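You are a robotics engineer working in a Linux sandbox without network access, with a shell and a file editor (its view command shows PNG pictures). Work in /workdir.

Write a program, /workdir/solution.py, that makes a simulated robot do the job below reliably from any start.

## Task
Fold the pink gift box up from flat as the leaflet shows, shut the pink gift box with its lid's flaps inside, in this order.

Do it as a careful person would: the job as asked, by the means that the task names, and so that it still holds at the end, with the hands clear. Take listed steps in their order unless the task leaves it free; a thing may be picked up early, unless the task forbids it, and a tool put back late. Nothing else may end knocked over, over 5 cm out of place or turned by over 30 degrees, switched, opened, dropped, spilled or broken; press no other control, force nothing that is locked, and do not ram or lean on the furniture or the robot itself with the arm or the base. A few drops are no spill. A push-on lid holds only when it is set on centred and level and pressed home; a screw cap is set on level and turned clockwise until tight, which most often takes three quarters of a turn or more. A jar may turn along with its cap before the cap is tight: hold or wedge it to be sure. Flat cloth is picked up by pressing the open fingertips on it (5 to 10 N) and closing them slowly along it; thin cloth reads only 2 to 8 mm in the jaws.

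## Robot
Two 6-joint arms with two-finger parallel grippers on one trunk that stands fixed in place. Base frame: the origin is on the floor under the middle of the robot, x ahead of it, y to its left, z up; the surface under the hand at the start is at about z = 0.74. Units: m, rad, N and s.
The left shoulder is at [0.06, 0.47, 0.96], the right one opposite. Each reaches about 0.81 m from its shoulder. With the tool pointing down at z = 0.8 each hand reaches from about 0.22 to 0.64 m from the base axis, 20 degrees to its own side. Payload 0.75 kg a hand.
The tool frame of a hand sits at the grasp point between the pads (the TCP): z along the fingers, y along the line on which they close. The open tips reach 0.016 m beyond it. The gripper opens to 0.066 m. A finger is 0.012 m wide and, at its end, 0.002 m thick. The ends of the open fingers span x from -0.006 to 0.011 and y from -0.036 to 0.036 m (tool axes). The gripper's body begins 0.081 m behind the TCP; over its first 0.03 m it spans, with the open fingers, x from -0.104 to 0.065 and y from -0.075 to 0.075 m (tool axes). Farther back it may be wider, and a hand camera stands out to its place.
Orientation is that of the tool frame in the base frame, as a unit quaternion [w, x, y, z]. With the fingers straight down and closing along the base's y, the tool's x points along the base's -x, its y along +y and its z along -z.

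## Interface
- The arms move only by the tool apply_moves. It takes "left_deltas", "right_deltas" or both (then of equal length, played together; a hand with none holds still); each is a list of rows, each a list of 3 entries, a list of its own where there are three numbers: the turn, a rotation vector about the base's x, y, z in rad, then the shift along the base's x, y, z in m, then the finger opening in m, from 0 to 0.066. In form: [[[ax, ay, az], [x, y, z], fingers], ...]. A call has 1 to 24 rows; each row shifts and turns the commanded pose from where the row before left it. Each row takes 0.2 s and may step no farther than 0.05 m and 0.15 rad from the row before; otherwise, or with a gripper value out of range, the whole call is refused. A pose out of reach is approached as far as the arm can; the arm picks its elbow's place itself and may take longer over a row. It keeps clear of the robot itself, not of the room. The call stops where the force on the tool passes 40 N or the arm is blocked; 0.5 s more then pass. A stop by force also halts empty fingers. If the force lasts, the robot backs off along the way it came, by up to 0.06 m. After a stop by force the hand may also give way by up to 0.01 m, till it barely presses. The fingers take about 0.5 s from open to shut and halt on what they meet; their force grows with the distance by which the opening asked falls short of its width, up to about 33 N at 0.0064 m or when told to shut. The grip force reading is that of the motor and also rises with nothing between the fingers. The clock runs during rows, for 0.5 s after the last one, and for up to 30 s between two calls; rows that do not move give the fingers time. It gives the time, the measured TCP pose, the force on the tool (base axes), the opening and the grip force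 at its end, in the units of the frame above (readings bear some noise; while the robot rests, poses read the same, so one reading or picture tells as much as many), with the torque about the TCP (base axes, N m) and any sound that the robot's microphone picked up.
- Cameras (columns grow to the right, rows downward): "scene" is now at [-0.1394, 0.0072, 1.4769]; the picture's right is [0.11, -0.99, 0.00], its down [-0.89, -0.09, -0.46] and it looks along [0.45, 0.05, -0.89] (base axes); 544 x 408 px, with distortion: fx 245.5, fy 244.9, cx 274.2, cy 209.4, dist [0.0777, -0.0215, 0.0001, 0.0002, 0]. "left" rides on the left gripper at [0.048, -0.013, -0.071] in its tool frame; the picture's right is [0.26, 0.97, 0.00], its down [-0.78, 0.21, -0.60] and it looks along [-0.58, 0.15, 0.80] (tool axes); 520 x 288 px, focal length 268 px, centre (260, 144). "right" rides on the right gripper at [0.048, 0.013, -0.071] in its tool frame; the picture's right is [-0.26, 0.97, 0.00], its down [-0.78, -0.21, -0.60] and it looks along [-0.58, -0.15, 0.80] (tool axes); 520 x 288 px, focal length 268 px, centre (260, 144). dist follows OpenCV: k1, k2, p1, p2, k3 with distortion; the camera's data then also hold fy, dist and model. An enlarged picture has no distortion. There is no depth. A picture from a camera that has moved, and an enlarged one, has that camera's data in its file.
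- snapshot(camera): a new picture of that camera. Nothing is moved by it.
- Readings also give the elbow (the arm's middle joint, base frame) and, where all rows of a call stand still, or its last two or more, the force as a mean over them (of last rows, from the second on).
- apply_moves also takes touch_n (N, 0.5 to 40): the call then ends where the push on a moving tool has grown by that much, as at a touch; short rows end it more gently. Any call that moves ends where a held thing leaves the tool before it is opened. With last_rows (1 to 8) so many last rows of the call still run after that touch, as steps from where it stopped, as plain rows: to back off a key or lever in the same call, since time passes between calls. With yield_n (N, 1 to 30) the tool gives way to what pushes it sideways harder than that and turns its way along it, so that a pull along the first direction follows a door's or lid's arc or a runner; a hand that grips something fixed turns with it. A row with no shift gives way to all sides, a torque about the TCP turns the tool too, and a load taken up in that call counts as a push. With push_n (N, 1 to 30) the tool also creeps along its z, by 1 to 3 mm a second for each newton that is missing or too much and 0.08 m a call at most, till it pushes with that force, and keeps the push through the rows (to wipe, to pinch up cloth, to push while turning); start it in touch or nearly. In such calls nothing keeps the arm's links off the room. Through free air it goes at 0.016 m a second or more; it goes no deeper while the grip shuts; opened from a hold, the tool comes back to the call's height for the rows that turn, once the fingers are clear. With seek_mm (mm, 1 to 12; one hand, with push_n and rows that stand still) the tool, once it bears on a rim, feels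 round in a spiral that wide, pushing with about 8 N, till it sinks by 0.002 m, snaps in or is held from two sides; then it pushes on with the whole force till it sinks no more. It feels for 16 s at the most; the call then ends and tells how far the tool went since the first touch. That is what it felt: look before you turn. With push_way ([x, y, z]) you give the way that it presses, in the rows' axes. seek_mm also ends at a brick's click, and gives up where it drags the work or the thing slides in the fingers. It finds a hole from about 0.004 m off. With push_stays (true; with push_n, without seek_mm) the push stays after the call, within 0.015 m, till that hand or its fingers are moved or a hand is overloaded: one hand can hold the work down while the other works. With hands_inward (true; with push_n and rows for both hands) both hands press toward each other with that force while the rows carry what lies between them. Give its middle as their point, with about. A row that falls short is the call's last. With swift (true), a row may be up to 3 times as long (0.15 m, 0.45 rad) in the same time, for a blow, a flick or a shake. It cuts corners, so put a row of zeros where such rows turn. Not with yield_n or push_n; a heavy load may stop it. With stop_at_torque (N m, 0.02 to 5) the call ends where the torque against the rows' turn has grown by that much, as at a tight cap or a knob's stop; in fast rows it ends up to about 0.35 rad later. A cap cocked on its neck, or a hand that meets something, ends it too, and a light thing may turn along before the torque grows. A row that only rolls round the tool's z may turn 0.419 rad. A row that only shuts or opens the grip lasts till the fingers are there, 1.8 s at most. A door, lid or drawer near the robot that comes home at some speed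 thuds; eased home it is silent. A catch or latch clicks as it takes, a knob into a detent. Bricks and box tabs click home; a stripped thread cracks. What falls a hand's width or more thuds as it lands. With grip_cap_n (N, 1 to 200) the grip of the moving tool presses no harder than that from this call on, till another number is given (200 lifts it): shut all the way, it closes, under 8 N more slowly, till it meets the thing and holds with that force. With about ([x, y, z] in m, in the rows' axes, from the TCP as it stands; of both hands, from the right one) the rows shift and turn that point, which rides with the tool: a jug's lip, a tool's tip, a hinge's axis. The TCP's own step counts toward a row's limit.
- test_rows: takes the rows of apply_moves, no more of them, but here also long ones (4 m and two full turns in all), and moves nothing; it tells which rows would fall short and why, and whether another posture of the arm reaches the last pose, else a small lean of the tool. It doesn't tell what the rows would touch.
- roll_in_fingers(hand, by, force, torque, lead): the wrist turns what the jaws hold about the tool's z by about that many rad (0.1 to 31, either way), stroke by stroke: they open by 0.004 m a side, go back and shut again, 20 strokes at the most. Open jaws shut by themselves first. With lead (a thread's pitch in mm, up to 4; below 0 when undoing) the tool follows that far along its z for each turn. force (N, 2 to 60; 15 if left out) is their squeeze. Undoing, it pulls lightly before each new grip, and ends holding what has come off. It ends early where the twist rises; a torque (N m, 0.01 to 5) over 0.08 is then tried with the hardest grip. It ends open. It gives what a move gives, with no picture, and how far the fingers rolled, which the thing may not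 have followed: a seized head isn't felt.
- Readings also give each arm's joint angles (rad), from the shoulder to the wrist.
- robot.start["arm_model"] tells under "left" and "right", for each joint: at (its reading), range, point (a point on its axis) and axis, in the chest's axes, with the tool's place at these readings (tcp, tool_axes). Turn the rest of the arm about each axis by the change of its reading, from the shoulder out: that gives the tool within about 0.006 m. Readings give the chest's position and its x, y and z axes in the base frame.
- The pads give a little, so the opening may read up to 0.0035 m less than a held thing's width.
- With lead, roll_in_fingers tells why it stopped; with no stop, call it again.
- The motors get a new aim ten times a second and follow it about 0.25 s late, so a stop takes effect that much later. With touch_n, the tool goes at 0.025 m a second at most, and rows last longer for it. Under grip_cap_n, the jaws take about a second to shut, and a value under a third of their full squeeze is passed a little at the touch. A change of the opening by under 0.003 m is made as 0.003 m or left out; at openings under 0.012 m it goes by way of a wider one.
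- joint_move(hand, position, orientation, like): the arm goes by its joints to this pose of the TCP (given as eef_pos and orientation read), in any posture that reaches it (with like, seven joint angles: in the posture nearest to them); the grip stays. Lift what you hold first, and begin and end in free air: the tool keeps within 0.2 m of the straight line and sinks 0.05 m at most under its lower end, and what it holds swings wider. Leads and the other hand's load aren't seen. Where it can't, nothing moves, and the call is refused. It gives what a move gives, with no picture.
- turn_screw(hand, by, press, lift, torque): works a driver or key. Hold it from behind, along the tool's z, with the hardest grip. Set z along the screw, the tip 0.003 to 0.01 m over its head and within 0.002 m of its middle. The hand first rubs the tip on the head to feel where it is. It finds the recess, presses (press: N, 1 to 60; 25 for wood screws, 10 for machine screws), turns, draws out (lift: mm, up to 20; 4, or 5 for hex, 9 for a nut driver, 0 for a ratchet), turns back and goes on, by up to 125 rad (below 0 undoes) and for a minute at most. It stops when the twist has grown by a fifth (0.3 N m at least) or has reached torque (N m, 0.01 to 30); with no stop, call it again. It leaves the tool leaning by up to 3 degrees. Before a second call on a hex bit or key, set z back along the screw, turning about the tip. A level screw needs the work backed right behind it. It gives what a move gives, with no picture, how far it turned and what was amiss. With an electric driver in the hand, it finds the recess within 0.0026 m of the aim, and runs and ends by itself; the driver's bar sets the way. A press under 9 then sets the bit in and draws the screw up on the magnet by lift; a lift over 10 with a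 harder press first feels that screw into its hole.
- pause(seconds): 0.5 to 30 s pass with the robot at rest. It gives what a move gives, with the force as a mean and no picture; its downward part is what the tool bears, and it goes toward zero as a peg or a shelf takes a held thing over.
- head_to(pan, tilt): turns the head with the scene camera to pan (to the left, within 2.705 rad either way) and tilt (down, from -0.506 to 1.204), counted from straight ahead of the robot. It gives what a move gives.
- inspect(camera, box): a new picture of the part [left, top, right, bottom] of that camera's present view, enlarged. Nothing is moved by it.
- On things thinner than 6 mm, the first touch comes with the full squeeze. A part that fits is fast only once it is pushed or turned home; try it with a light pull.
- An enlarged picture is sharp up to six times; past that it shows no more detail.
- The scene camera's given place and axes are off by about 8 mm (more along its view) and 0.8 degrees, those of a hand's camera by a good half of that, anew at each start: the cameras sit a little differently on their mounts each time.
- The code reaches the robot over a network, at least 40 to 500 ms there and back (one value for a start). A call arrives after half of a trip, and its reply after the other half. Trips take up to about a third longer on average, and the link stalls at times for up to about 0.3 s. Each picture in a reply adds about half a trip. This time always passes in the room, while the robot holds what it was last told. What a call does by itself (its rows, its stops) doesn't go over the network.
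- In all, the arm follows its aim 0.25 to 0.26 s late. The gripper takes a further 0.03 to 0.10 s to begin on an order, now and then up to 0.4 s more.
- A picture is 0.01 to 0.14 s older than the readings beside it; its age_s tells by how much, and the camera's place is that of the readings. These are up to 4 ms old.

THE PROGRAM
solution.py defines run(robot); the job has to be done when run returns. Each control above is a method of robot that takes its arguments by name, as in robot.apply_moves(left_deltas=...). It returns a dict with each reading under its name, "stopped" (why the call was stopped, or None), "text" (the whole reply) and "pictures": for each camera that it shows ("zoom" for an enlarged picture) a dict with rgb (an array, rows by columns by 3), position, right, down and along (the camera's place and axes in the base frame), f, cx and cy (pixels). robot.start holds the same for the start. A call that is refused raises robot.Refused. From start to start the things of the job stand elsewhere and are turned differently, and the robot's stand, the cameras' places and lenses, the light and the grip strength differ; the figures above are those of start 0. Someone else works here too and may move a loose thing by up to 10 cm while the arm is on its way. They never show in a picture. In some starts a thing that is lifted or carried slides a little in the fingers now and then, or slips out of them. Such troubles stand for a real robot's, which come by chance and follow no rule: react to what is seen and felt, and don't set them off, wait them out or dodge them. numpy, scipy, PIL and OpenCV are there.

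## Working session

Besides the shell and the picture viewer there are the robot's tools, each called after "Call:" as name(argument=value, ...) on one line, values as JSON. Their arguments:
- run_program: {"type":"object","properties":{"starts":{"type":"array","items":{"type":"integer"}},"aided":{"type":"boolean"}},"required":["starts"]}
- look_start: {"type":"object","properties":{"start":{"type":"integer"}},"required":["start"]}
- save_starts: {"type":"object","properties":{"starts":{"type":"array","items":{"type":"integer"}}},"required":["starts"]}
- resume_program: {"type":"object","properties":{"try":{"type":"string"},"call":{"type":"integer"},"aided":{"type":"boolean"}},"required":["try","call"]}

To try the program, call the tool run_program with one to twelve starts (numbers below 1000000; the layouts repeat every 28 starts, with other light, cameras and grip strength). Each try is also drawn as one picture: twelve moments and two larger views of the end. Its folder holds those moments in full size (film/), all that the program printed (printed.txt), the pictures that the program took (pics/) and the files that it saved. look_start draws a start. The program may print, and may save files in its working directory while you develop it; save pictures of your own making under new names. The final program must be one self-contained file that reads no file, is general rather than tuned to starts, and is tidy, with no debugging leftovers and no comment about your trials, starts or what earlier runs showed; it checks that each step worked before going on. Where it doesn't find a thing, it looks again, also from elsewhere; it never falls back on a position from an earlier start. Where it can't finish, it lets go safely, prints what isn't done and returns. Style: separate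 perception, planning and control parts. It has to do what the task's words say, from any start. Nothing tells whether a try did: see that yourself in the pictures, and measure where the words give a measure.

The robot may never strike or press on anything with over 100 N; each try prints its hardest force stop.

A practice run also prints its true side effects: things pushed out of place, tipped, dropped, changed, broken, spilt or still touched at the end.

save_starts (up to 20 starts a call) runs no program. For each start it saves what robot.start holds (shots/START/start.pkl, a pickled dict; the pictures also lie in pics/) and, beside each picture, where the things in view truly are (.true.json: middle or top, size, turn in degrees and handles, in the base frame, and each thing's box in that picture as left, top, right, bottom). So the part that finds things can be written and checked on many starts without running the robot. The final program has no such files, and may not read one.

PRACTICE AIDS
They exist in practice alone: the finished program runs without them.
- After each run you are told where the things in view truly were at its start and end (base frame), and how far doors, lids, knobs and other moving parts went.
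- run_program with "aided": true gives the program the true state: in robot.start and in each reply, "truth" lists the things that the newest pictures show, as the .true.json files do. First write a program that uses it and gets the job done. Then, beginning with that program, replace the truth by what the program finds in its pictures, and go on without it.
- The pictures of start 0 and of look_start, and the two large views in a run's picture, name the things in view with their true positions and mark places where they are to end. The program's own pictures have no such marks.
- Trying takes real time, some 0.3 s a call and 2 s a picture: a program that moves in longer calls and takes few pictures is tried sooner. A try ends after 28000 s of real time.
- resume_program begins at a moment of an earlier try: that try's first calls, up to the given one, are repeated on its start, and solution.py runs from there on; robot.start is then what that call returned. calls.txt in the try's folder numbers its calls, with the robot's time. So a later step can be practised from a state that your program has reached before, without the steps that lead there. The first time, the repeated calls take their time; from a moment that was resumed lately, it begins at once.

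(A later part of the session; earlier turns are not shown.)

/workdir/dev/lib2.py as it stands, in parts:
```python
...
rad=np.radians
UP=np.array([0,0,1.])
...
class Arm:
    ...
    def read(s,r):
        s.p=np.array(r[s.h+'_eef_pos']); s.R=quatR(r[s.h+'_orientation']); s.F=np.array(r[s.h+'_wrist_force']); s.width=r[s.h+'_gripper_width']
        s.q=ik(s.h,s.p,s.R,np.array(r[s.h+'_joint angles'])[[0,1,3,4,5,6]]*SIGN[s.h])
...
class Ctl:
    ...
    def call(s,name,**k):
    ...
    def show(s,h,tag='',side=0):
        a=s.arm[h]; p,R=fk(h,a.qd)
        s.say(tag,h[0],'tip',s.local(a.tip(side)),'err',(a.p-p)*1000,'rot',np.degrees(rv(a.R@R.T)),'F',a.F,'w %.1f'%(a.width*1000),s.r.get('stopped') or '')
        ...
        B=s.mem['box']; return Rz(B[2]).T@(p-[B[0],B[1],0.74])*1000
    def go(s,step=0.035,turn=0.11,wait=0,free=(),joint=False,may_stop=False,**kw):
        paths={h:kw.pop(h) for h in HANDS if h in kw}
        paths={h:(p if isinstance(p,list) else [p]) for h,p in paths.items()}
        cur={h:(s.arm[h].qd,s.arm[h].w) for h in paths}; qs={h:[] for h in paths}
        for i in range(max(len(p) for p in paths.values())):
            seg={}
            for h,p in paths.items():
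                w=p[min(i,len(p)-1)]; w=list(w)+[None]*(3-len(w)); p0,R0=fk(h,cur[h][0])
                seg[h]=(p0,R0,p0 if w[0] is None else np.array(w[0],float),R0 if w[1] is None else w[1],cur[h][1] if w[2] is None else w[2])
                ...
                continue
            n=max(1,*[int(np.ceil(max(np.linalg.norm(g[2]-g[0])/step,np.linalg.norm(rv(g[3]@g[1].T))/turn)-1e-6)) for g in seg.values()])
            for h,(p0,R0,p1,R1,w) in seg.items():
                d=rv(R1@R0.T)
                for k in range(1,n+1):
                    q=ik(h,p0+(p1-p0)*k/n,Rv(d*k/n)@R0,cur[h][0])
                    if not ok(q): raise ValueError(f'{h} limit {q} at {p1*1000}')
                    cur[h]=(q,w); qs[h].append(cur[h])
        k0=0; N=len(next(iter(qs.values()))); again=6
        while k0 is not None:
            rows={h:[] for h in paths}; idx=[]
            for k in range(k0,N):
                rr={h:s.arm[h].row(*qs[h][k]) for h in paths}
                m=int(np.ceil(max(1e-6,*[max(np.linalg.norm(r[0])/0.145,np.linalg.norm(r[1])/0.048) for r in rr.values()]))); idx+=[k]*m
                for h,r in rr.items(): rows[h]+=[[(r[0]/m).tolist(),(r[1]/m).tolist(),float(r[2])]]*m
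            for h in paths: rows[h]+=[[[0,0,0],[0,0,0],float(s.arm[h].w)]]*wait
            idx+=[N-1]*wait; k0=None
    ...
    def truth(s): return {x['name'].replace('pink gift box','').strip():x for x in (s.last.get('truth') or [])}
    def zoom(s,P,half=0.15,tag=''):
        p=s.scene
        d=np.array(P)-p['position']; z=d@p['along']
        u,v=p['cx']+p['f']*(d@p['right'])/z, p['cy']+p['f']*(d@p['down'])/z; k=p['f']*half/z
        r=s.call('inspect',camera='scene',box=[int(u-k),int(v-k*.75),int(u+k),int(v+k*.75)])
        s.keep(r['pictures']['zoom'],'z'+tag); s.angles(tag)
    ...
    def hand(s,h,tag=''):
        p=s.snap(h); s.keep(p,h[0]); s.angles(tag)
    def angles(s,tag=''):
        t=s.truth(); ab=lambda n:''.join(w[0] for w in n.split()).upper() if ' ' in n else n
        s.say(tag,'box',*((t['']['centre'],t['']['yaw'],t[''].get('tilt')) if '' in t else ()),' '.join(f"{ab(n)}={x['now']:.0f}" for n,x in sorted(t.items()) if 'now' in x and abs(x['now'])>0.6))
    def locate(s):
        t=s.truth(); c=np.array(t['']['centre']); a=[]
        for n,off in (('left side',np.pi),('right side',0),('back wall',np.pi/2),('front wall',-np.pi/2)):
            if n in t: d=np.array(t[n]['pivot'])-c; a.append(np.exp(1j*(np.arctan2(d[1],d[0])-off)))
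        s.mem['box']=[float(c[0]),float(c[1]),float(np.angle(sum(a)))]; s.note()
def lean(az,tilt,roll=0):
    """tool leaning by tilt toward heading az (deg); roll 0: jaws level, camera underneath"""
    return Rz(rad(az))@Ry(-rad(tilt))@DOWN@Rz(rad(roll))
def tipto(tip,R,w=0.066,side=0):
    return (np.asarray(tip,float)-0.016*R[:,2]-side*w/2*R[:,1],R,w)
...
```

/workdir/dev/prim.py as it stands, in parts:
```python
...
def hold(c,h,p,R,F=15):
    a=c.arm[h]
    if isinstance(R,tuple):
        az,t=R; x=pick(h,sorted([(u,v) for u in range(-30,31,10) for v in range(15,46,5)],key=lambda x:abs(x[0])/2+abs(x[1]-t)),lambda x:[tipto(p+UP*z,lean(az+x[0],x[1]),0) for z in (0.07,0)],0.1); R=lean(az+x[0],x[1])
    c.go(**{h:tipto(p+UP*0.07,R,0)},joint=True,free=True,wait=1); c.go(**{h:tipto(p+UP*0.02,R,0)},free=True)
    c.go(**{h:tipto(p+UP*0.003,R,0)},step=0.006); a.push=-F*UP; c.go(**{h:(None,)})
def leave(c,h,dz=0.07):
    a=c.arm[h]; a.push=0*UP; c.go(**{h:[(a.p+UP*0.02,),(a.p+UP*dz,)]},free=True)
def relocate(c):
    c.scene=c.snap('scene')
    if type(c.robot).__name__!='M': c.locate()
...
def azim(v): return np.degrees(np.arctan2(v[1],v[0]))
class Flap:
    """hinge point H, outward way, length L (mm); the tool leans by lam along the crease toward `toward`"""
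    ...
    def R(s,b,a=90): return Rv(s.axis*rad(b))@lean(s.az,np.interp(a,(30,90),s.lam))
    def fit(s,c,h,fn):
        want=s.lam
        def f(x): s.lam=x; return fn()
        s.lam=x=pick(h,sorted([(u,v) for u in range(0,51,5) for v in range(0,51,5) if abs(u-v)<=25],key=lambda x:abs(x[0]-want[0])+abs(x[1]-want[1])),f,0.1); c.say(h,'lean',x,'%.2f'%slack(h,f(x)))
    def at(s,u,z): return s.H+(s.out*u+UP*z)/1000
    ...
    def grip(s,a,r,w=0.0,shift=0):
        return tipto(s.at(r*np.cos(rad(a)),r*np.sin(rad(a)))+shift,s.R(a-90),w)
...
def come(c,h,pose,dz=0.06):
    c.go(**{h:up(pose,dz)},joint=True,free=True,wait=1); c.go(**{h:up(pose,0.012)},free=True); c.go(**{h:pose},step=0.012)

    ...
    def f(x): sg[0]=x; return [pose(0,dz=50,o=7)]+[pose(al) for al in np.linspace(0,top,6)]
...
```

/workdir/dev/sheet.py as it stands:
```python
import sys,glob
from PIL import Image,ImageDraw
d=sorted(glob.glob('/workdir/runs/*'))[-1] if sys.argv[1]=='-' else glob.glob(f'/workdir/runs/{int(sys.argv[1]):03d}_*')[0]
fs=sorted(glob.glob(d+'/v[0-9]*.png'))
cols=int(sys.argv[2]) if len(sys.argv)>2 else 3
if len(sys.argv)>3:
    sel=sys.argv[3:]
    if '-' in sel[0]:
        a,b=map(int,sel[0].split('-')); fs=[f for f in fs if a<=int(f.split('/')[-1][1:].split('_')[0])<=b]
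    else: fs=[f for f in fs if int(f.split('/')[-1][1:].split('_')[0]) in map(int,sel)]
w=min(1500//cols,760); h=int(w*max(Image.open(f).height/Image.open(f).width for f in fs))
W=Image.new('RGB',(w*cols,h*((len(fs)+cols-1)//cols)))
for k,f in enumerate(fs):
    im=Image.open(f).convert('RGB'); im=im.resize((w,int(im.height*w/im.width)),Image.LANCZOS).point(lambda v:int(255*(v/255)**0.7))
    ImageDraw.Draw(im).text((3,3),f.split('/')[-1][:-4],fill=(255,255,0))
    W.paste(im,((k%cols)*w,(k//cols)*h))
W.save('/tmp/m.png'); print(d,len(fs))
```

Call:
resume_program(try="runs/035_start0", call=253, aided=true)

```text
start 0: the program ran to its end; ended at 435 s after 44 calls; force stops 0; side effects: gift box lid is still touched; gift box right dust is still touched; picture: runs/038_start0/film.png
truly, at the start (base frame, m): pink gift box middle [0.471, 0.002, 0.741], turned -1.0 degrees; pink gift box left front ear middle [0.356, -0.096, 0.741], turned to -0.0 degrees (shut 90.0, open 0.0); pink gift box inner wall middle [0.468, -0.146, 0.741], turned to 0.0 degrees (shut 90.0, open 0.0); pink gift box wall top middle [0.468, -0.122, 0.741], turned to -0.0 degrees (shut 90.0, open 0.0); pink gift box left back ear middle [0.36, 0.102, 0.741], turned to 0.0 degrees (shut 90.0, open 0.0); pink gift box front wall middle [0.469, -0.097, 0.741], turned to -0.0 degrees (shut 90.0, open 0.0); pink gift box left lid wing middle [0.372, 0.198, 0.741], turned to 0.0 degrees (shut 90.0, open 0.0); pink gift box left side middle [0.358, 0.004, 0.741], turned to 0.0 degrees (shut 90.0, open 0.0); pink gift box back wall middle [0.473, 0.1, 0.741], turned to -0.0 degrees (shut 90.0, open 0.0); pink gift box lid middle [0.475, 0.193, 0.741], turned to 0.0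 degrees (shut 90.0, open 0.0); pink gift box right front ear middle [0.582, -0.101, 0.741], turned to -0.0 degrees (shut 90.0, open 0.0); pink gift box lid flap middle [0.477, 0.281, 0.741], turned to 0.0 degrees (shut 90.0, open 0.0); pink gift box right side middle [0.584, -0.001, 0.741], turned to 0.0 degrees (shut 90.0, open 0.0); pink gift box right back ear middle [0.586, 0.097, 0.741], turned to 0.0 degrees (shut 90.0, open 0.0); pink gift box right lid wing middle [0.579, 0.193, 0.741], turned to 0.0 degrees (shut 90.0, open 0.0); leaflet middle [0.743, -0.09, 0.873], turned -89.0 degrees
truly, at the end (base frame, m): pink gift box middle [0.439, -0.187, 0.742], turned 3.0 degrees; pink gift box lid middle [0.43, 0.004, 0.741], turned to 0.1 degrees (shut 90.0, open 0.0); pink gift box right lid wing middle [0.523, 0.011, 0.756], turned to 66.5 degrees (shut 90.0, open 0.0); pink gift box back wall middle [0.434, -0.089, 0.741], turned to -0.1 degrees (shut 90.0, open 0.0); pink gift box left lid wing middle [0.337, 0.003, 0.757], turned to 70.5 degrees (shut 90.0, open 0.0); pink gift box lid flap middle [0.426, 0.093, 0.742], turned to 0.6 degrees (shut 90.0, open 0.0); pink gift box left back ear middle [0.368, -0.112, 0.763], turned to 79.5 degrees (shut 90.0, open 0.0); pink gift box right back ear middle [0.503, -0.108, 0.763], turned to 84.8 degrees (shut 90.0, open 0.0); pink gift box left side middle [0.347, -0.191, 0.763], turned to 89.6 degrees (shut 90.0, open 0.0); pink gift box right side middle [0.531, -0.183, 0.763], turned to 89.0 degrees (shut 90.0, open 0.0); pink gift box inner wall middle [0.442, -0.256, 0.764], turned to 90.9 degrees (shut 90.0, open 0.0); pink gift box wall top middle [0.442, -0.26, 0.785], turned to 88.1 degrees (shut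 90.0, open 0.0); pink gift box front wall middle [0.442, -0.264, 0.763], turned to 89.3 degrees (shut 90.0, open 0.0); pink gift box right front ear middle [0.507, -0.257, 0.763], turned to 89.5 degrees (shut 90.0, open 0.0); leaflet middle [0.743, -0.09, 0.873], turned -89.0 degrees
truly, parts that move: pink gift box left front ear turns from 90 (shut) to 0 (open) degrees: -0 at the start, -0 to -0 on the way, -0 at the end; pink gift box inner wall turns from 90 (shut) to 0 (open) degrees: 0 at the start, 0 to 90.9 on the way, 90.9 at the end; pink gift box wall top turns from 90 (shut) to 0 (open) degrees: -0 at the start, -0 to 88.2 on the way, 88.1 at the end; pink gift box left back ear turns from 90 (shut) to 0 (open) degrees: 0 at the start, 0 to 79.6 on the way, 79.5 at the end; pink gift box front wall turns from 90 (shut) to 0 (open) degrees: -0 at the start, -0 to 89.3 on the way, 89.3 at the end; pink gift box left lid wing turns from 90 (shut) to 0 (open) degrees: 0 at the start, 0 to 135.5 on the way, 70.5 at the end; pink gift box left side turns from 90 (shut) to 0 (open) degrees: 0 at the start, 0 to 89.7 on the way, 89.6 at the end; pink gift box back wall turns from 90 (shut) to 0 (open) degrees: -0 at the start, -0.9 to -0 on the way, -0.1 at the end
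```

```bash
cd /workdir; cat > dev/o <<'E'
#!/bin/bash
cat $(ls -d /workdir/runs/* | tail -1)/out.txt | sed 's/  */ /g;s/\[ /[/g;s/ \]/]/g;s/FW=89 //;s/IW=9[01] //;s/ WT=8[78]//;s/ RS=\(89\|90\)//;s/ LS=\(89\|90\)//;s/ [LR]FE=\(90\|89\)//g' | cut -c1-150
E
dev/o | sed 's/ [LR]BE=[0-9]*//g'; python3 dev/sheet.py - 4
```

```text
258 right lean (15, 20) 0.11
264 70 box [0.417, -0.19, 0.742] 5.0 0 LLW=45 RLW=10
264 r tip [-102.6 173.5 12.9] err [-7.6 -0.8 -9.9] rot [-1.8 0.5 0.6] F [-9. -4.8 -7.] w 65.9 
267 grip box [0.42, -0.191, 0.742] 6.0 0 LLW=87 RLW=10
267 r tip [-80.7 173.1 17.9] err [5.9 -1.1 -1.4] rot [-1.7 -1.8 -0.3] F [-0.4 -2. 3.9] w 2.0 
273 T r tip [-20.9 177.6 152.6] err [-10.8 3. -10.8] rot [-3.7 -0.1 -1.3] F [-14.5 -12.7 3.2] w 2.0 
278 135 box [0.408, -0.201, 0.742] 3.0 0 LLW=136 RLW=25
278 r tip [-76. 169.1 10.3] err [-1.5 -4.9 -5.4] rot [-5.7 -0.8 0.2] F [-9.7 -8.8 17.4] w 2.2 
280 open box [0.428, -0.193, 0.742] 3.0 0 LLW=70 RLW=25
280 r tip [-80.9 174.1 8.8] err [-8.8 -0.8 -2.9] rot [-2.8 0.4 -0.7] F [2.1 6.5 4.3] w 29.5 
282 flat box [0.432, -0.189, 0.742] 3.0 0 LLW=70 RLW=25
282 r tip [-76.8 177. 6.3] err [-8.1 2. 2.6] rot [-2. 0.8 -0.7] F [-3.8 -4.1 31.1] w 29.0 
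284 off box [0.438, -0.189, 0.742] 3.0 0 LLW=70 RLW=25
285 near done box [0.438, -0.189, 0.742] 3.0 0 LLW=70 RLW=25
289 left lean (40, 15) 0.11
295 70 box [0.439, -0.187, 0.742] 3.0 0 LLW=70 RLW=67
295 l tip [104. 237.7 28.1] err [6.1 3.1 1.7] rot [-1.1 -0.2 0.5] F [-8.4 11.5 1.8] w 65.9 
295 ValueError: left limit [-0.6 1.2 0.5 -0.5 1.4 0.9] at [507.9 55. 777.4]
297 box [0.439, -0.187, 0.742] 3.0 0 LLW=70 RLW=66
/workdir/runs/038_start0 8
```

View /tmp/m.png

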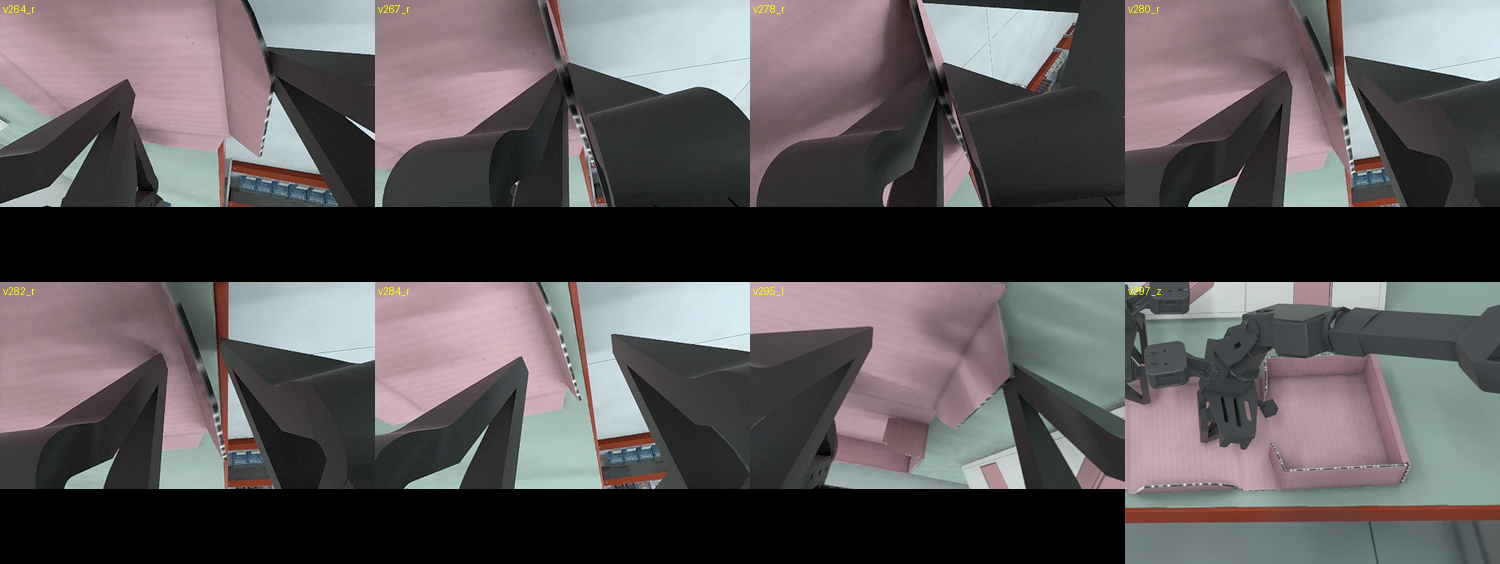

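```bash
cd /workdir/dev; cat >> prim.py <<'E'
def curlgeo(f,a0,deep):
    pt=lambda a,r:np.array([r*np.cos(rad(a))+1.5*np.sin(rad(a)),r*np.sin(rad(a))-1.5*np.cos(rad(a))-1.5])
    E=pt(a0,f.L); u=E[0]-np.sqrt(66**2+deep**2-E[1]**2)
    def bw(a):
        D=pt(a,f.L)-[u,0]; n=np.linalg.norm(D); b=np.degrees(np.arctan2(D[1],D[0])-np.arcsin(deep/n))
        if a<=90+b: return b,np.sqrt(n*n-deep*deep)
        D=pt(a,f.L-deep)-[u,0]; return np.degrees(np.arctan2(D[1],D[0])),np.linalg.norm(D)
    def pose(a,w=None,du=0,dz=0):
        b,ww=bw(a); return tipto(f.at(u+du,1.5+dz),f.R(b,a),(ww if w is None else w)/1000,-f.sd)
    return bw,pose
def curl(c,h,f,a0,a1,deep,F=18,T=1,near=False,fit=True):
    a=c.arm[h]; bw,pose=curlgeo(f,a0,deep); As=np.linspace(a0,a1,int((a1-a0)/10)+1)
    if fit: f.fit(c,h,lambda:[pose(a0,du=10,dz=40)]+[pose(x) for x in As])
    if near: c.go(**{h:pose(a0,du=10,dz=10)},step=0.02,free=True)
    else: come(c,h,pose(a0,du=10,dz=6),0.05)
    c.go(**{h:[pose(a0,du=-3,dz=4),pose(a0,du=-3)]},step=0.006); a.push=-F*UP; c.go(**{h:pose(a0,du=-3)},wait=1); c.hand(h,'pin')
    ws=[min(63,bw(x)[1]-1.5) for x in As]; way=[pose(x,w,-3) for x,w in zip(As,[ws[0]]+ws[:-1])]+[pose(a1,ws[-1],-3)]; k=len(way)//2
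    c.go(**{h:way[:k]}); c.hand(h,'%d'%As[k-1]); c.go(**{h:way[k:]},wait=5*T); c.hand(h,'%d'%a1); c.show(h,side=-f.sd)
    rest=0.65*(a1-18.5); c.go(**{h:[pose(x,du=-3) for x in np.linspace(a1,max(a0,rest-10),5)[1:]]}); a.push=0*UP
    c.go(**{h:pose(max(a0,rest-10),66,3,8)},step=0.01); c.hand(h,'rest'); return rest
def pair3(c,Ym,X,L,dY,gam=56,T=2):
    P,V=c.P,c.V; g,p='right','left'
    near=Flap(P(-X,Ym-dY,1.5),V(-1,0,0),L,V(0,1,0),(15,20))
    arc=lambda y:near.grip(90,18,shift=V(2*X*(1-np.cos(rad(y))),0,2*X*np.sin(rad(y)))/1000)
    rest=curl(c,g,near,0,125,16); relocate(c); near.H=P(-X,Ym-dY,1.5)
    c.go(right=[near.grip(80,18,0.05),near.grip(80,18)],wait=3); c.go(right=near.grip(90,18)); c.hand(g,'grip')
    hold(c,p,P(X+L*0.55,Ym+dY*0.8,3),(azim(V(0,-1,0)),30),12)
    c.go(right=[arc(y) for y in np.linspace(0,gam,7)[1:]],step=0.02,may_stop=True); c.call('pause',seconds=T)
    a=c.arm[p]; a.push=0*UP; c.go(left=[(a.p+UP*0.02+V(0.005,0,0),),(a.p+UP*0.08+V(0.01,0.03,0),)],free=True)
    c.go(right=[arc(y) for y in np.linspace(gam,0,7)[1:]],step=0.02); c.go(right=near.grip(75,18)); c.go(right=near.grip(75,18,0.066),wait=2); relocate(c); near.H=P(-X,Ym-dY,1.5); c.angles('arc')
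    curl(c,g,near,62,178,11,near=True,fit=False); leave(c,g); c.go(right=tipto(P(-40,Ym-170,130),lean(90,20)),joint=True); relocate(c)
    far=Flap(P(X,Ym+dY,1.5),V(1,0,0),L,V(0,-1,0),(25,25))
    curl(c,p,far,25,125,11); relocate(c); far.H=P(X,Ym+dY,1.5); curl(c,p,far,66,178,11,near=True,fit=False); leave(c,p); relocate(c)
E
cat > e20.py <<'E'
def main(c):
    P,V=c.P,c.V; c.locate()
    pair3(c,205,87,35,30); c.zoom(P(0,150,20),0.2)
E
./b e20 35 253;  grep lean /tmp/mock/out.txt
```

```text
ok 25 lines t=71 {'left': [0.543, 0.367], 'right': [0.548, 0.326]} near singular: []
254 right lean (15, 20) 0.14
296 left lean (25, 15) 0.13/workdir/solution.py:385: RuntimeWarning: invalid value encountered in arcsin
  D=pt(a,f.L)-[u,0]; n=np.linalg.norm(D); b=np.degrees(np.arctan2(D[1],D[0])-np.arcsin(deep/n))
```

```bash
cd /workdir/dev; sed -i 's/np.arcsin(deep\/n))/np.arcsin(min(1,deep\/n)))/' prim.py; ./b e20 35 253
```

```text
ok 25 lines t=71 {'left': [0.543, 0.367], 'right': [0.548, 0.326]} near singular: []
```

Call:
resume_program(try="runs/035_start0", call=253, aided=true)

```text
start 0: the program ran to its end; ended at 385 s after 14 calls; force stops 1, the hardest at 43 N; side effects: gift box left dust is still touched; picture: runs/039_start0/film.png
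truly, at the start (base frame, m): pink gift box middle [0.471, 0.002, 0.741], turned -1.0 degrees; pink gift box left front ear middle [0.356, -0.096, 0.741], turned to -0.0 degrees (shut 90.0, open 0.0); pink gift box inner wall middle [0.468, -0.146, 0.741], turned to 0.0 degrees (shut 90.0, open 0.0); pink gift box wall top middle [0.468, -0.122, 0.741], turned to -0.0 degrees (shut 90.0, open 0.0); pink gift box left back ear middle [0.36, 0.102, 0.741], turned to 0.0 degrees (shut 90.0, open 0.0); pink gift box front wall middle [0.469, -0.097, 0.741], turned to -0.0 degrees (shut 90.0, open 0.0); pink gift box left lid wing middle [0.372, 0.198, 0.741], turned to 0.0 degrees (shut 90.0, open 0.0); pink gift box left side middle [0.358, 0.004, 0.741], turned to 0.0 degrees (shut 90.0, open 0.0); pink gift box back wall middle [0.473, 0.1, 0.741], turned to -0.0 degrees (shut 90.0, open 0.0); pink gift box lid middle [0.475, 0.193, 0.741], turned to 0.0 degrees (shut 90.0, open 0.0); pink gift box right front ear middle [0.582, -0.101, 0.741], turned to -0.0 degrees (shut 90.0, open 0.0); pink gift box lid flap middle [0.477, 0.281, 0.741], turned to 0.0 degrees (shut 90.0, open 0.0); pink gift box right side middle [0.584, -0.001, 0.741], turned to 0.0 degrees (shut 90.0, open 0.0); pink gift box right back ear middle [0.586, 0.097, 0.741], turned to 0.0 degrees (shut 90.0, open 0.0); pink gift box right lid wing middle [0.579, 0.193, 0.741], turned to 0.0 degrees (shut 90.0, open 0.0); leaflet middle [0.743, -0.09, 0.873], turned -89.0 degrees
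truly, at the end (base frame, m): pink gift box middle [0.417, -0.195, 0.742], turned -3.0 degrees; pink gift box left lid wing middle [0.333, 0.004, 0.756], turned to 63.4 degrees (shut 90.0, open 0.0); pink gift box left back ear middle [0.353, -0.114, 0.763], turned to 79.6 degrees (shut 90.0, open 0.0); pink gift box lid middle [0.427, -0.004, 0.741], turned to 0.0 degrees (shut 90.0, open 0.0); pink gift box back wall middle [0.422, -0.097, 0.742], turned to -0.0 degrees (shut 90.0, open 0.0); pink gift box lid flap middle [0.431, 0.085, 0.742], turned to 0.4 degrees (shut 90.0, open 0.0); pink gift box left side middle [0.325, -0.19, 0.763], turned to 89.7 degrees (shut 90.0, open 0.0); pink gift box right back ear middle [0.488, -0.123, 0.763], turned to 84.9 degrees (shut 90.0, open 0.0); pink gift box right lid wing middle [0.53, -0.006, 0.744], turned to 10.1 degrees (shut 90.0, open 0.0); pink gift box right side middle [0.508, -0.2, 0.763], turned to 89.0 degrees (shut 90.0, open 0.0); pink gift box inner wall middle [0.413, -0.264, 0.764], turned to 90.9 degrees (shut 90.0, open 0.0); pink gift box wall top middle [0.413, -0.268, 0.785], turned to 88.2 degrees (shut 90.0, open 0.0); pink gift box front wall middle [0.412, -0.271, 0.763], turned to 89.3 degrees (shut 90.0, open 0.0); leaflet middle [0.743, -0.09, 0.873], turned -89.0 degrees
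truly, parts that move: pink gift box left front ear turns from 90 (shut) to 0 (open) degrees: -0 at the start, -0 to -0 on the way, -0 at the end; pink gift box inner wall turns from 90 (shut) to 0 (open) degrees: 0 at the start, 0 to 90.9 on the way, 90.9 at the end; pink gift box wall top turns from 90 (shut) to 0 (open) degrees: -0 at the start, -0 to 88.2 on the way, 88.2 at the end; pink gift box left back ear turns from 90 (shut) to 0 (open) degrees: 0 at the start, 0 to 79.6 on the way, 79.6 at the end; pink gift box front wall turns from 90 (shut) to 0 (open) degrees: -0 at the start, -0 to 89.3 on the way, 89.3 at the end; pink gift box left lid wing turns from 90 (shut) to 0 (open) degrees: 0 at the start, 0 to 114.2 on the way, 63.4 at the end; pink gift box left side turns from 90 (shut) to 0 (open) degrees: 0 at the start, 0 to 89.7 on the way, 89.7 at the end; pink gift box back wall turns from 90 (shut) to 0 (open) degrees: -0 at the start, -0.3 to -0 on the way, -0 at the end
```

```bash
cd /workdir; dev/o | sed 's/ [LR]BE=[0-9]*//g'; python3 dev/sheet.py - 5
```

```text
254 right lean (15, 20) 0.14
260 pin box [0.408, -0.187, 0.742] 2.0 0 RLW=10
262 62 box [0.407, -0.189, 0.742] 2.0 0 LLW=53 RLW=10
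264 125 box [0.407, -0.19, 0.742] 2.0 0 LLW=114 RLW=10
264 r tip [-54. 173.9 6.1] err [-2.9 0.1 3.] rot [-3.8 -2. -0.2] F [-10.4 -5.7 31.6] w 24.8 
265 !! stopped in row 1 (right hand): the force on the tool passed its limit at 43 N 
265 ValueError: stopped
267 box [0.417, -0.195, 0.742] -3.0 0 LLW=63 RLW=10
/workdir/runs/039_start0 4
```

View /tmp/m.png

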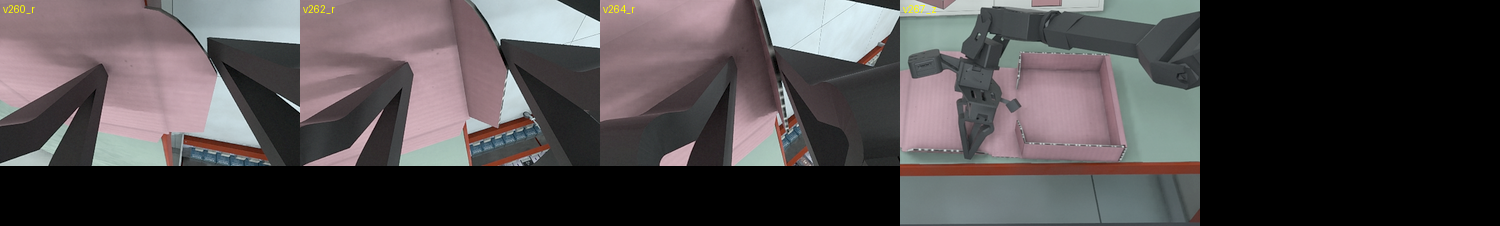

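```bash
cd /workdir/dev; sed -i 's/deep,F=18,T=1/deep,F=12,T=1/; s/rest=0.65\*(a1-18.5); c.go/rest=0.65*(a1-25); a.push=-3*UP; c.go/' prim.py; ./b e20 35 253
```

```text
ok 25 lines t=70 {'left': [0.543, 0.362], 'right': [0.55, 0.326]} near singular: []
```

Call:
resume_program(try="runs/035_start0", call=253, aided=true)

```text
start 0: the program ran to its end; ended at 385 s after 14 calls; force stops 1, the hardest at 42 N; side effects: gift box left dust is still touched; picture: runs/040_start0/film.png
truly, at the start (base frame, m): pink gift box middle [0.471, 0.002, 0.741], turned -1.0 degrees; pink gift box left front ear middle [0.356, -0.096, 0.741], turned to -0.0 degrees (shut 90.0, open 0.0); pink gift box inner wall middle [0.468, -0.146, 0.741], turned to 0.0 degrees (shut 90.0, open 0.0); pink gift box wall top middle [0.468, -0.122, 0.741], turned to -0.0 degrees (shut 90.0, open 0.0); pink gift box left back ear middle [0.36, 0.102, 0.741], turned to 0.0 degrees (shut 90.0, open 0.0); pink gift box front wall middle [0.469, -0.097, 0.741], turned to -0.0 degrees (shut 90.0, open 0.0); pink gift box left lid wing middle [0.372, 0.198, 0.741], turned to 0.0 degrees (shut 90.0, open 0.0); pink gift box left side middle [0.358, 0.004, 0.741], turned to 0.0 degrees (shut 90.0, open 0.0); pink gift box back wall middle [0.473, 0.1, 0.741], turned to -0.0 degrees (shut 90.0, open 0.0); pink gift box lid middle [0.475, 0.193, 0.741], turned to 0.0 degrees (shut 90.0, open 0.0); pink gift box right front ear middle [0.582, -0.101, 0.741], turned to -0.0 degrees (shut 90.0, open 0.0); pink gift box lid flap middle [0.477, 0.281, 0.741], turned to 0.0 degrees (shut 90.0, open 0.0); pink gift box right side middle [0.584, -0.001, 0.741], turned to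 0.0 degrees (shut 90.0, open 0.0); pink gift box right back ear middle [0.586, 0.097, 0.741], turned to 0.0 degrees (shut 90.0, open 0.0); pink gift box right lid wing middle [0.579, 0.193, 0.741], turned to 0.0 degrees (shut 90.0, open 0.0); leaflet middle [0.743, -0.09, 0.873], turned -89.0 degrees
truly, at the end (base frame, m): pink gift box middle [0.416, -0.194, 0.742], turned -2.0 degrees; pink gift box left lid wing middle [0.329, 0.004, 0.756], turned to 59.6 degrees (shut 90.0, open 0.0); pink gift box left back ear middle [0.352, -0.113, 0.763], turned to 79.6 degrees (shut 90.0, open 0.0); pink gift box lid middle [0.424, -0.002, 0.741], turned to 0.0 degrees (shut 90.0, open 0.0); pink gift box back wall middle [0.42, -0.095, 0.742], turned to -0.0 degrees (shut 90.0, open 0.0); pink gift box lid flap middle [0.427, 0.086, 0.742], turned to 0.4 degrees (shut 90.0, open 0.0); pink gift box left side middle [0.325, -0.19, 0.763], turned to 89.7 degrees (shut 90.0, open 0.0); pink gift box right back ear middle [0.487, -0.121, 0.763], turned to 84.9 degrees (shut 90.0, open 0.0); pink gift box right lid wing middle [0.527, -0.004, 0.744], turned to 10.2 degrees (shut 90.0, open 0.0); pink gift box right side middle [0.508, -0.197, 0.763], turned to 89.0 degrees (shut 90.0, open 0.0); pink gift box inner wall middle [0.413, -0.263, 0.764], turned to 90.9 degrees (shut 90.0, open 0.0); pink gift box wall top middle [0.413, -0.267, 0.785], turned to 88.2 degrees (shut 90.0, open 0.0); pink gift box front wall middle [0.413, -0.27, 0.763], turned to 89.3 degrees (shut 90.0, open 0.0); leaflet middle [0.743, -0.09, 0.873], turned -89.0 degrees
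truly, parts that move: pink gift box left front ear turns from 90 (shut) to 0 (open) degrees: -0 at the start, -0 to -0 on the way, -0 at the end; pink gift box inner wall turns from 90 (shut) to 0 (open) degrees: 0 at the start, 0 to 90.9 on the way, 90.9 at the end; pink gift box wall top turns from 90 (shut) to 0 (open) degrees: -0 at the start, -0 to 88.2 on the way, 88.2 at the end; pink gift box left back ear turns from 90 (shut) to 0 (open) degrees: 0 at the start, 0 to 79.6 on the way, 79.6 at the end; pink gift box front wall turns from 90 (shut) to 0 (open) degrees: -0 at the start, -0 to 89.3 on the way, 89.3 at the end; pink gift box left lid wing turns from 90 (shut) to 0 (open) degrees: 0 at the start, 0 to 108.7 on the way, 59.6 at the end; pink gift box left side turns from 90 (shut) to 0 (open) degrees: 0 at the start, 0 to 89.7 on the way, 89.7 at the end; pink gift box back wall turns from 90 (shut) to 0 (open) degrees: -0 at the start, -0.3 to -0 on the way, -0 at the end
```

```bash
cd /workdir; dev/o | sed 's/ [LR]BE=[0-9]*//g'; python3 dev/sheet.py - 6
```

```text
254 right lean (15, 20) 0.14
260 pin box [0.407, -0.188, 0.742] 2.0 0 RLW=10
262 62 box [0.407, -0.188, 0.742] 2.0 0 LLW=53 RLW=10
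264 125 box [0.408, -0.19, 0.742] 1.0 0 LLW=109 RLW=10
264 r tip [-56. 174.1 6.2] err [-4.9 0.2 3.1] rot [-3.8 -1.7 -0.2] F [-9.1 -5.9 27.3] w 24.8 
265 !! stopped in row 1 (right hand): the force on the tool passed its limit at 42 N 
265 ValueError: stopped
267 box [0.416, -0.194, 0.742] -2.0 0 LLW=60 RLW=10
/workdir/runs/040_start0 4
```

View /tmp/m.png

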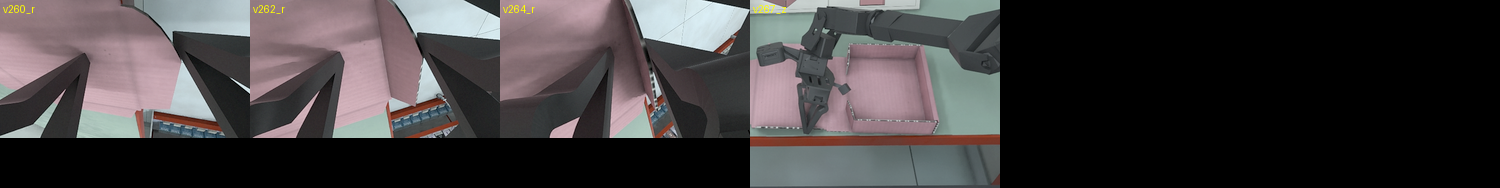

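```bash
cd /workdir/dev; python3 - <<'E'
s=open('lib2.py').read()
s=s.replace("may_stop=False,**kw):","may_stop=False,lag=0,**kw):")
s=s.replace("        k0=0; N=len(","""        if lag:
            for h in paths: w=[s.arm[h].w]*lag+[x[1] for x in qs[h]]; q=[x[0] for x in qs[h]]; qs[h]=list(zip(q+[q[-1]]*lag,w))
        k0=0; N=len(""")
open('lib2.py','w').write(s)
s=open('prim.py').read()
a=s.index("    ws=[min(63"); b=s.index("    c.go(**{h:pose(max(a0,rest-10),66,3,8)}")
s=s[:a]+"""    way=[pose(x,min(63,bw(x)[1]-1.5),-3) for x in As]; k=len(way)//2
    c.go(**{h:way[:k]},lag=2,turn=0.14); c.hand(h,'%d'%As[k-1]); c.go(**{h:way[k:]},wait=5*T,lag=2,turn=0.14); c.hand(h,'%d'%a1); c.show(h,side=-f.sd)
    rest=0.65*(a1-25); a.push=-4*UP; c.go(**{h:[pose(x,du=-3,dz=1) for x in np.linspace(a1,max(a0,rest-10),8)]},lag=2,turn=0.14); a.push=0*UP
"""+s[b:]
s=s.replace("c.go(**{h:pose(max(a0,rest-10),66,3,8)},step=0.01)","c.go(**{h:pose(max(a0,rest-10),66,3,8)},step=0.01,lag=2)")
open('prim.py','w').write(s)
E
./b e20 35 253
```

```text
ok 25 lines t=78 {'left': [0.543, 0.365], 'right': [0.55, 0.326]} near singular: []
```

Call:
resume_program(try="runs/035_start0", call=253, aided=true)

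```text
start 0: the program ran to its end; ended at 422 s after 35 calls; force stops 0; side effects: gift box lid is still touched; picture: runs/041_start0/film.png
truly, at the start (base frame, m): pink gift box middle [0.471, 0.002, 0.741], turned -1.0 degrees; pink gift box left front ear middle [0.356, -0.096, 0.741], turned to -0.0 degrees (shut 90.0, open 0.0); pink gift box inner wall middle [0.468, -0.146, 0.741], turned to 0.0 degrees (shut 90.0, open 0.0); pink gift box wall top middle [0.468, -0.122, 0.741], turned to -0.0 degrees (shut 90.0, open 0.0); pink gift box left back ear middle [0.36, 0.102, 0.741], turned to 0.0 degrees (shut 90.0, open 0.0); pink gift box front wall middle [0.469, -0.097, 0.741], turned to -0.0 degrees (shut 90.0, open 0.0); pink gift box left lid wing middle [0.372, 0.198, 0.741], turned to 0.0 degrees (shut 90.0, open 0.0); pink gift box left side middle [0.358, 0.004, 0.741], turned to 0.0 degrees (shut 90.0, open 0.0); pink gift box back wall middle [0.473, 0.1, 0.741], turned to -0.0 degrees (shut 90.0, open 0.0); pink gift box lid middle [0.475, 0.193, 0.741], turned to 0.0 degrees (shut 90.0, open 0.0); pink gift box right front ear middle [0.582, -0.101, 0.741], turned to -0.0 degrees (shut 90.0, open 0.0); pink gift box lid flap middle [0.477, 0.281, 0.741], turned to 0.0 degrees (shut 90.0, open 0.0); pink gift box right side middle [0.584, -0.001, 0.741], turned to 0.0 degrees (shut 90.0, open 0.0); pink gift box right back ear middle [0.586, 0.097, 0.741], turned to 0.0 degrees (shut 90.0, open 0.0); pink gift box right lid wing middle [0.579, 0.193, 0.741], turned to 0.0 degrees (shut 90.0, open 0.0); leaflet middle [0.743, -0.09, 0.873], turned -89.0 degrees
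truly, at the end (base frame, m): pink gift box middle [0.435, -0.186, 0.742], turned -16.0 degrees; pink gift box left lid wing middle [0.391, 0.029, 0.746], turned to 17.2 degrees (shut 90.0, open 0.0); pink gift box left back ear middle [0.392, -0.092, 0.763], turned to 79.5 degrees (shut 90.0, open 0.0); pink gift box lid middle [0.489, -0.002, 0.741], turned to 0.2 degrees (shut 90.0, open 0.0); pink gift box back wall middle [0.462, -0.092, 0.741], turned to -0.2 degrees (shut 90.0, open 0.0); pink gift box lid flap middle [0.513, 0.083, 0.742], turned to 0.8 degrees (shut 90.0, open 0.0); pink gift box right lid wing middle [0.588, -0.029, 0.744], turned to 10.1 degrees (shut 90.0, open 0.0); pink gift box left side middle [0.347, -0.16, 0.763], turned to 89.6 degrees (shut 90.0, open 0.0); pink gift box right back ear middle [0.521, -0.133, 0.763], turned to 84.8 degrees (shut 90.0, open 0.0); leaflet middle [0.743, -0.09, 0.873], turned -89.0 degrees; pink gift box right side middle [0.523, -0.212, 0.763], turned to 89.0 degrees (shut 90.0, open 0.0); pink gift box inner wall middle [0.415, -0.253, 0.764], turned to 90.9 degrees (shut 90.0, open 0.0); pink gift box wall top middle [0.414, -0.257, 0.785], turned to 88.2 degrees (shut 90.0, open 0.0); pink gift box front wall middle [0.413, -0.26, 0.763], turned to 89.3 degrees (shut 90.0, open 0.0)
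truly, parts that move: pink gift box left front ear turns from 90 (shut) to 0 (open) degrees: -0 at the start, -0 to -0 on the way, -0 at the end; pink gift box inner wall turns from 90 (shut) to 0 (open) degrees: 0 at the start, 0 to 90.9 on the way, 90.9 at the end; pink gift box wall top turns from 90 (shut) to 0 (open) degrees: -0 at the start, -0 to 88.2 on the way, 88.2 at the end; pink gift box left back ear turns from 90 (shut) to 0 (open) degrees: 0 at the start, 0 to 79.6 on the way, 79.5 at the end; pink gift box front wall turns from 90 (shut) to 0 (open) degrees: -0 at the start, -0 to 89.3 on the way, 89.3 at the end; pink gift box left lid wing turns from 90 (shut) to 0 (open) degrees: 0 at the start, -2.2 to 42.1 on the way, 17.2 at the end; pink gift box left side turns from 90 (shut) to 0 (open) degrees: 0 at the start, 0 to 89.7 on the way, 89.6 at the end; pink gift box back wall turns from 90 (shut) to 0 (open) degrees: -0 at the start, -0.5 to -0 on the way, -0.2 at the end
```

```bash
cd /workdir; dev/o | sed 's/ [LR]BE=[0-9]*//g'; python3 dev/sheet.py - 6
```

```text
254 right lean (15, 20) 0.14
260 pin box [0.406, -0.187, 0.742] 1.0 0 LLW=-1 RLW=10
262 52 box [0.406, -0.187, 0.742] 1.0 0 LLW=29 RLW=10
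264 125 box [0.409, -0.19, 0.742] -3.0 0 LLW=42 RLW=10
264 r tip [-63.8 175.6 6.] err [-14.1 1.1 4.3] rot [-3.7 -0.2 1.8] F [-15.2 -11.3 31.] w 29.7 
267 rest box [0.414, -0.199, 0.742] -5.0 0 LLW=23 LF=1 RLW=10
271 grip box [0.42, -0.202, 0.742] -14.0 0 LLW=17 LF=1 RLW=10
282 arc box [0.419, -0.201, 0.742] -14.0 0 LLW=17 LF=1 RLW=10
286 pin box [0.435, -0.186, 0.742] -16.0 0 LLW=17 LF=1 RLW=10
286 ValueError: right limit [0.7 1.2 0.6 0.6 1.5 -0.9] at [410.6 -13.9 767.3]
288 box [0.435, -0.186, 0.742] -16.0 0 LLW=17 LF=1 RLW=10
/workdir/runs/041_start0 7
```

View /tmp/m.png

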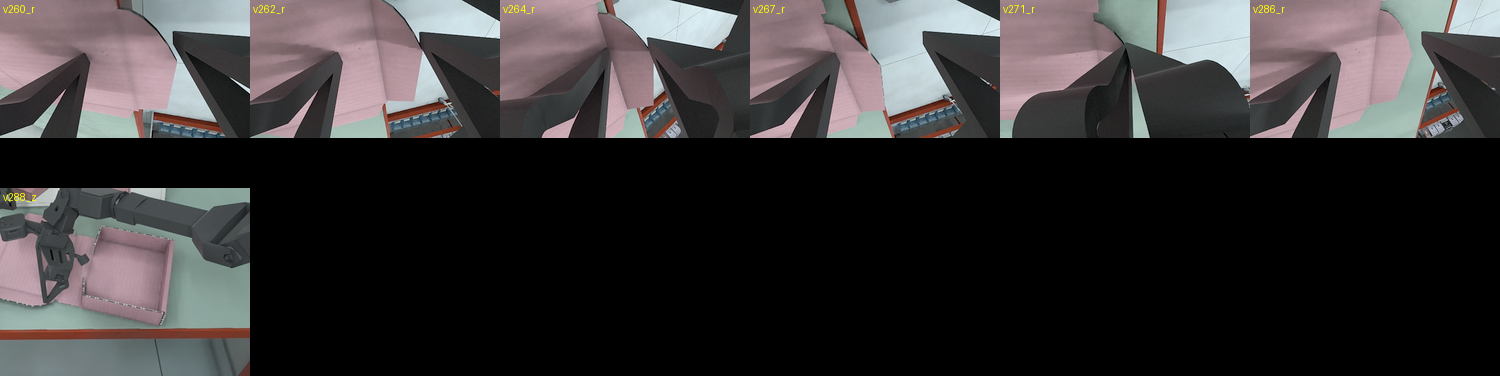

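```bash
cd /workdir/dev; python3 - <<'E'
s=open('prim.py').read()
s=s.replace("c.go(**{h:pose(a0,du=-3)},wait=1); c.hand(h,'pin')","c.go(**{h:pose(a0,du=-3)},wait=1); c.go(**{h:pose(a0,62.5,-3)},wait=1); c.hand(h,'pin')")
s=s.replace("way=[pose(x,min(63,bw(x)[1]-1.5),-3) for x in As]","way=[pose(x,min(62.5,bw(x)[1]-3),-3) for x in As]")
s=s.replace("c.go(**{h:way[:k]},lag=2,turn=0.14)","c.go(**{h:way[:k]},lag=1,turn=0.07)").replace("wait=5*T,lag=2,turn=0.14","wait=5*T,lag=1,turn=0.07").replace("deep,F=12,T=1","deep,F=15,T=1")
s=s.replace("    rest=curl(c,g,near,0,125,16); relocate(c)","    rest=curl(c,g,near,0,125,16); relocate(c); assert type(c.robot).__name__=='M' or c.truth()['left lid wing']['now']>45")
open('prim.py','w').write(s)
E
./b e20 35 253
```

```text
ok 25 lines t=84 {'left': [0.543, 0.365], 'right': [0.55, 0.326]} near singular: []
```

Call:
resume_program(try="runs/035_start0", call=253, aided=true)

```text
start 0: the program ran to its end; ended at 481 s after 75 calls; force stops 0; side effects: none; picture: runs/042_start0/film.png
truly, at the start (base frame, m): pink gift box middle [0.471, 0.002, 0.741], turned -1.0 degrees; pink gift box left front ear middle [0.356, -0.096, 0.741], turned to -0.0 degrees (shut 90.0, open 0.0); pink gift box inner wall middle [0.468, -0.146, 0.741], turned to 0.0 degrees (shut 90.0, open 0.0); pink gift box wall top middle [0.468, -0.122, 0.741], turned to -0.0 degrees (shut 90.0, open 0.0); pink gift box left back ear middle [0.36, 0.102, 0.741], turned to 0.0 degrees (shut 90.0, open 0.0); pink gift box front wall middle [0.469, -0.097, 0.741], turned to -0.0 degrees (shut 90.0, open 0.0); pink gift box left lid wing middle [0.372, 0.198, 0.741], turned to 0.0 degrees (shut 90.0, open 0.0); pink gift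 box left side middle [0.358, 0.004, 0.741], turned to 0.0 degrees (shut 90.0, open 0.0); pink gift box back wall middle [0.473, 0.1, 0.741], turned to -0.0 degrees (shut 90.0, open 0.0); pink gift box lid middle [0.475, 0.193, 0.741], turned to 0.0 degrees (shut 90.0, open 0.0); pink gift box right front ear middle [0.582, -0.101, 0.741], turned to -0.0 degrees (shut 90.0, open 0.0); pink gift box lid flap middle [0.477, 0.281, 0.741], turned to 0.0 degrees (shut 90.0, open 0.0); pink gift box right side middle [0.584, -0.001, 0.741], turned to 0.0 degrees (shut 90.0, open 0.0); pink gift box right back ear middle [0.586, 0.097, 0.741], turned to 0.0 degrees (shut 90.0, open 0.0); pink gift box right lid wing middle [0.579, 0.193, 0.741], turned to 0.0 degrees (shut 90.0, open 0.0); leaflet middle [0.743, -0.09, 0.873], turned -89.0 degrees
truly, at the end (base frame, m): pink gift box middle [0.391, -0.194, 0.742], turned 8.0 degrees; pink gift box right lid wing middle [0.463, 0.012, 0.749], turned to 29.3 degrees (shut 90.0, open 0.0); pink gift box lid middle [0.363, -0.005, 0.741], turned to 0.0 degrees (shut 90.0, open 0.0); pink gift box left back ear middle [0.313, -0.127, 0.763], turned to 79.5 degrees (shut 90.0, open 0.0); pink gift box lid flap middle [0.35, 0.083, 0.742], turned to 0.9 degrees (shut 90.0, open 0.0); pink gift box wall top middle [0.402, -0.267, 0.785], turned to 88.1 degrees (shut 90.0, open 0.0); pink gift box left side middle [0.3, -0.208, 0.763], turned to 89.5 degrees (shut 90.0, open 0.0); pink gift box right back ear middle [0.447, -0.11, 0.763], turned to 84.7 degrees (shut 90.0, open 0.0); pink gift box inner wall middle [0.401, -0.263, 0.764], turned to 90.9 degrees (shut 90.0, open 0.0); pink gift box back wall middle [0.377, -0.097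, 0.742], turned to -0.0 degrees (shut 90.0, open 0.0); pink gift box right side middle [0.482, -0.181, 0.763], turned to 89.0 degrees (shut 90.0, open 0.0); pink gift box right front ear middle [0.466, -0.257, 0.763], turned to 89.5 degrees (shut 90.0, open 0.0); pink gift box left lid wing middle [0.279, -0.015, 0.758], turned to 96.4 degrees (shut 90.0, open 0.0); leaflet middle [0.743, -0.09, 0.873], turned -89.0 degrees
truly, parts that move: pink gift box left front ear turns from 90 (shut) to 0 (open) degrees: -0 at the start, -0 to 89.5 on the way, 89.5 at the end; pink gift box inner wall turns from 90 (shut) to 0 (open) degrees: 0 at the start, 0 to 90.9 on the way, 90.9 at the end; pink gift box wall top turns from 90 (shut) to 0 (open) degrees: -0 at the start, -0 to 88.2 on the way, 88.1 at the end; pink gift box left back ear turns from 90 (shut) to 0 (open) degrees: 0 at the start, 0 to 79.6 on the way, 79.5 at the end; pink gift box front wall turns from 90 (shut) to 0 (open) degrees: -0 at the start, -0 to -0 on the way, -0 at the end; pink gift box left lid wing turns from 90 (shut) to 0 (open) degrees: 0 at the start, 0 to 172 on the way, 96.4 at the end; pink gift box left side turns from 90 (shut) to 0 (open) degrees: 0 at the start, 0 to 89.7 on the way, 89.5 at the end; pink gift box back wall turns from 90 (shut) to 0 (open) degrees: -0 at the start, -0.8 to -0 on the way, -0 at the end
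```

```bash
cd /workdir; dev/o | sed 's/ [LR]BE=[0-9]*//g'; python3 dev/sheet.py - 6
```

```text
254 right lean (15, 20) 0.14
261 pin box [0.407, -0.187, 0.742] 2.0 0 RLW=10
263 52 box [0.407, -0.187, 0.742] 2.0 0 LLW=47 RLW=10
265 125 box [0.407, -0.188, 0.742] 2.0 0 LLW=119 RLW=10
265 r tip [-52.8 174.6 6.1] err [-1.9 0.8 3.1] rot [-3.7 -1.8 -0.6] F [-9.1 -4. 29.] w 23.8 
268 rest box [0.41, -0.195, 0.742] 2.0 0 LLW=65 RLW=10
272 grip box [0.418, -0.19, 0.742] 5.0 0 LLW=90 RLW=10
283 arc box [0.419, -0.188, 0.742] 5.0 0 LLW=65 RLW=27
288 pin box [0.423, -0.178, 0.742] 4.0 0 LLW=65 RLW=26
290 114 box [0.422, -0.178, 0.742] 4.0 0 LLW=109 RLW=26
292 178 box [0.422, -0.178, 0.742] 4.0 0 LLW=172 RLW=26
292 r tip [-44.4 173.5 9.8] err [-3.2 -0.4 6.9] rot [0.3 0.9 0.3] F [4.8 6.3 13.6] w 16.7 
295 rest box [0.422, -0.181, 0.741] 4.0 0 LLW=97 LF=1 RLW=26
298 left lean (25, 15) 0.13
305 pin box [0.42, -0.182, 0.742] 5.0 0 LLW=96 LF=1 RLW=27
307 65 box [0.416, -0.181, 0.742] 5.0 0 LLW=96 LF=1 RLW=58
309 125 box [0.395, -0.187, 0.742] 8.0 0 LLW=96 LF=1 RLW=29
309 l tip [55.9 247.9 4.3] err [4.6 13.2 0.4] rot [0.1 3.1 -2.2] F [8.3 -1.2 15.2] w 23.9 
312 rest box [0.394, -0.193, 0.742] 8.0 0 LLW=96 LF=1 RLW=29
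318 pin box [0.394, -0.192, 0.742] 8.0 0 LLW=96 LF=1 RLW=29
320 116 box [0.392, -0.19, 0.742] 8.0 0 LLW=96 LF=1 RLW=29
322 178 box [0.391, -0.192, 0.742] 8.0 0 LLW=96 LF=1 RLW=29
322 l tip [35.6 236. 4.9] err [-4. -2.9 2.2] rot [1.1 -1.5 0.4] F [-9.1 7.3 22.5] w 18.2 
325 rest box [0.391, -0.194, 0.742] 8.0 0 LLW=96 LF=1 RLW=29
328 box [0.391, -0.194, 0.742] 8.0 0 LLW=96 LF=1 RLW=29
/workdir/runs/042_start0 18
```

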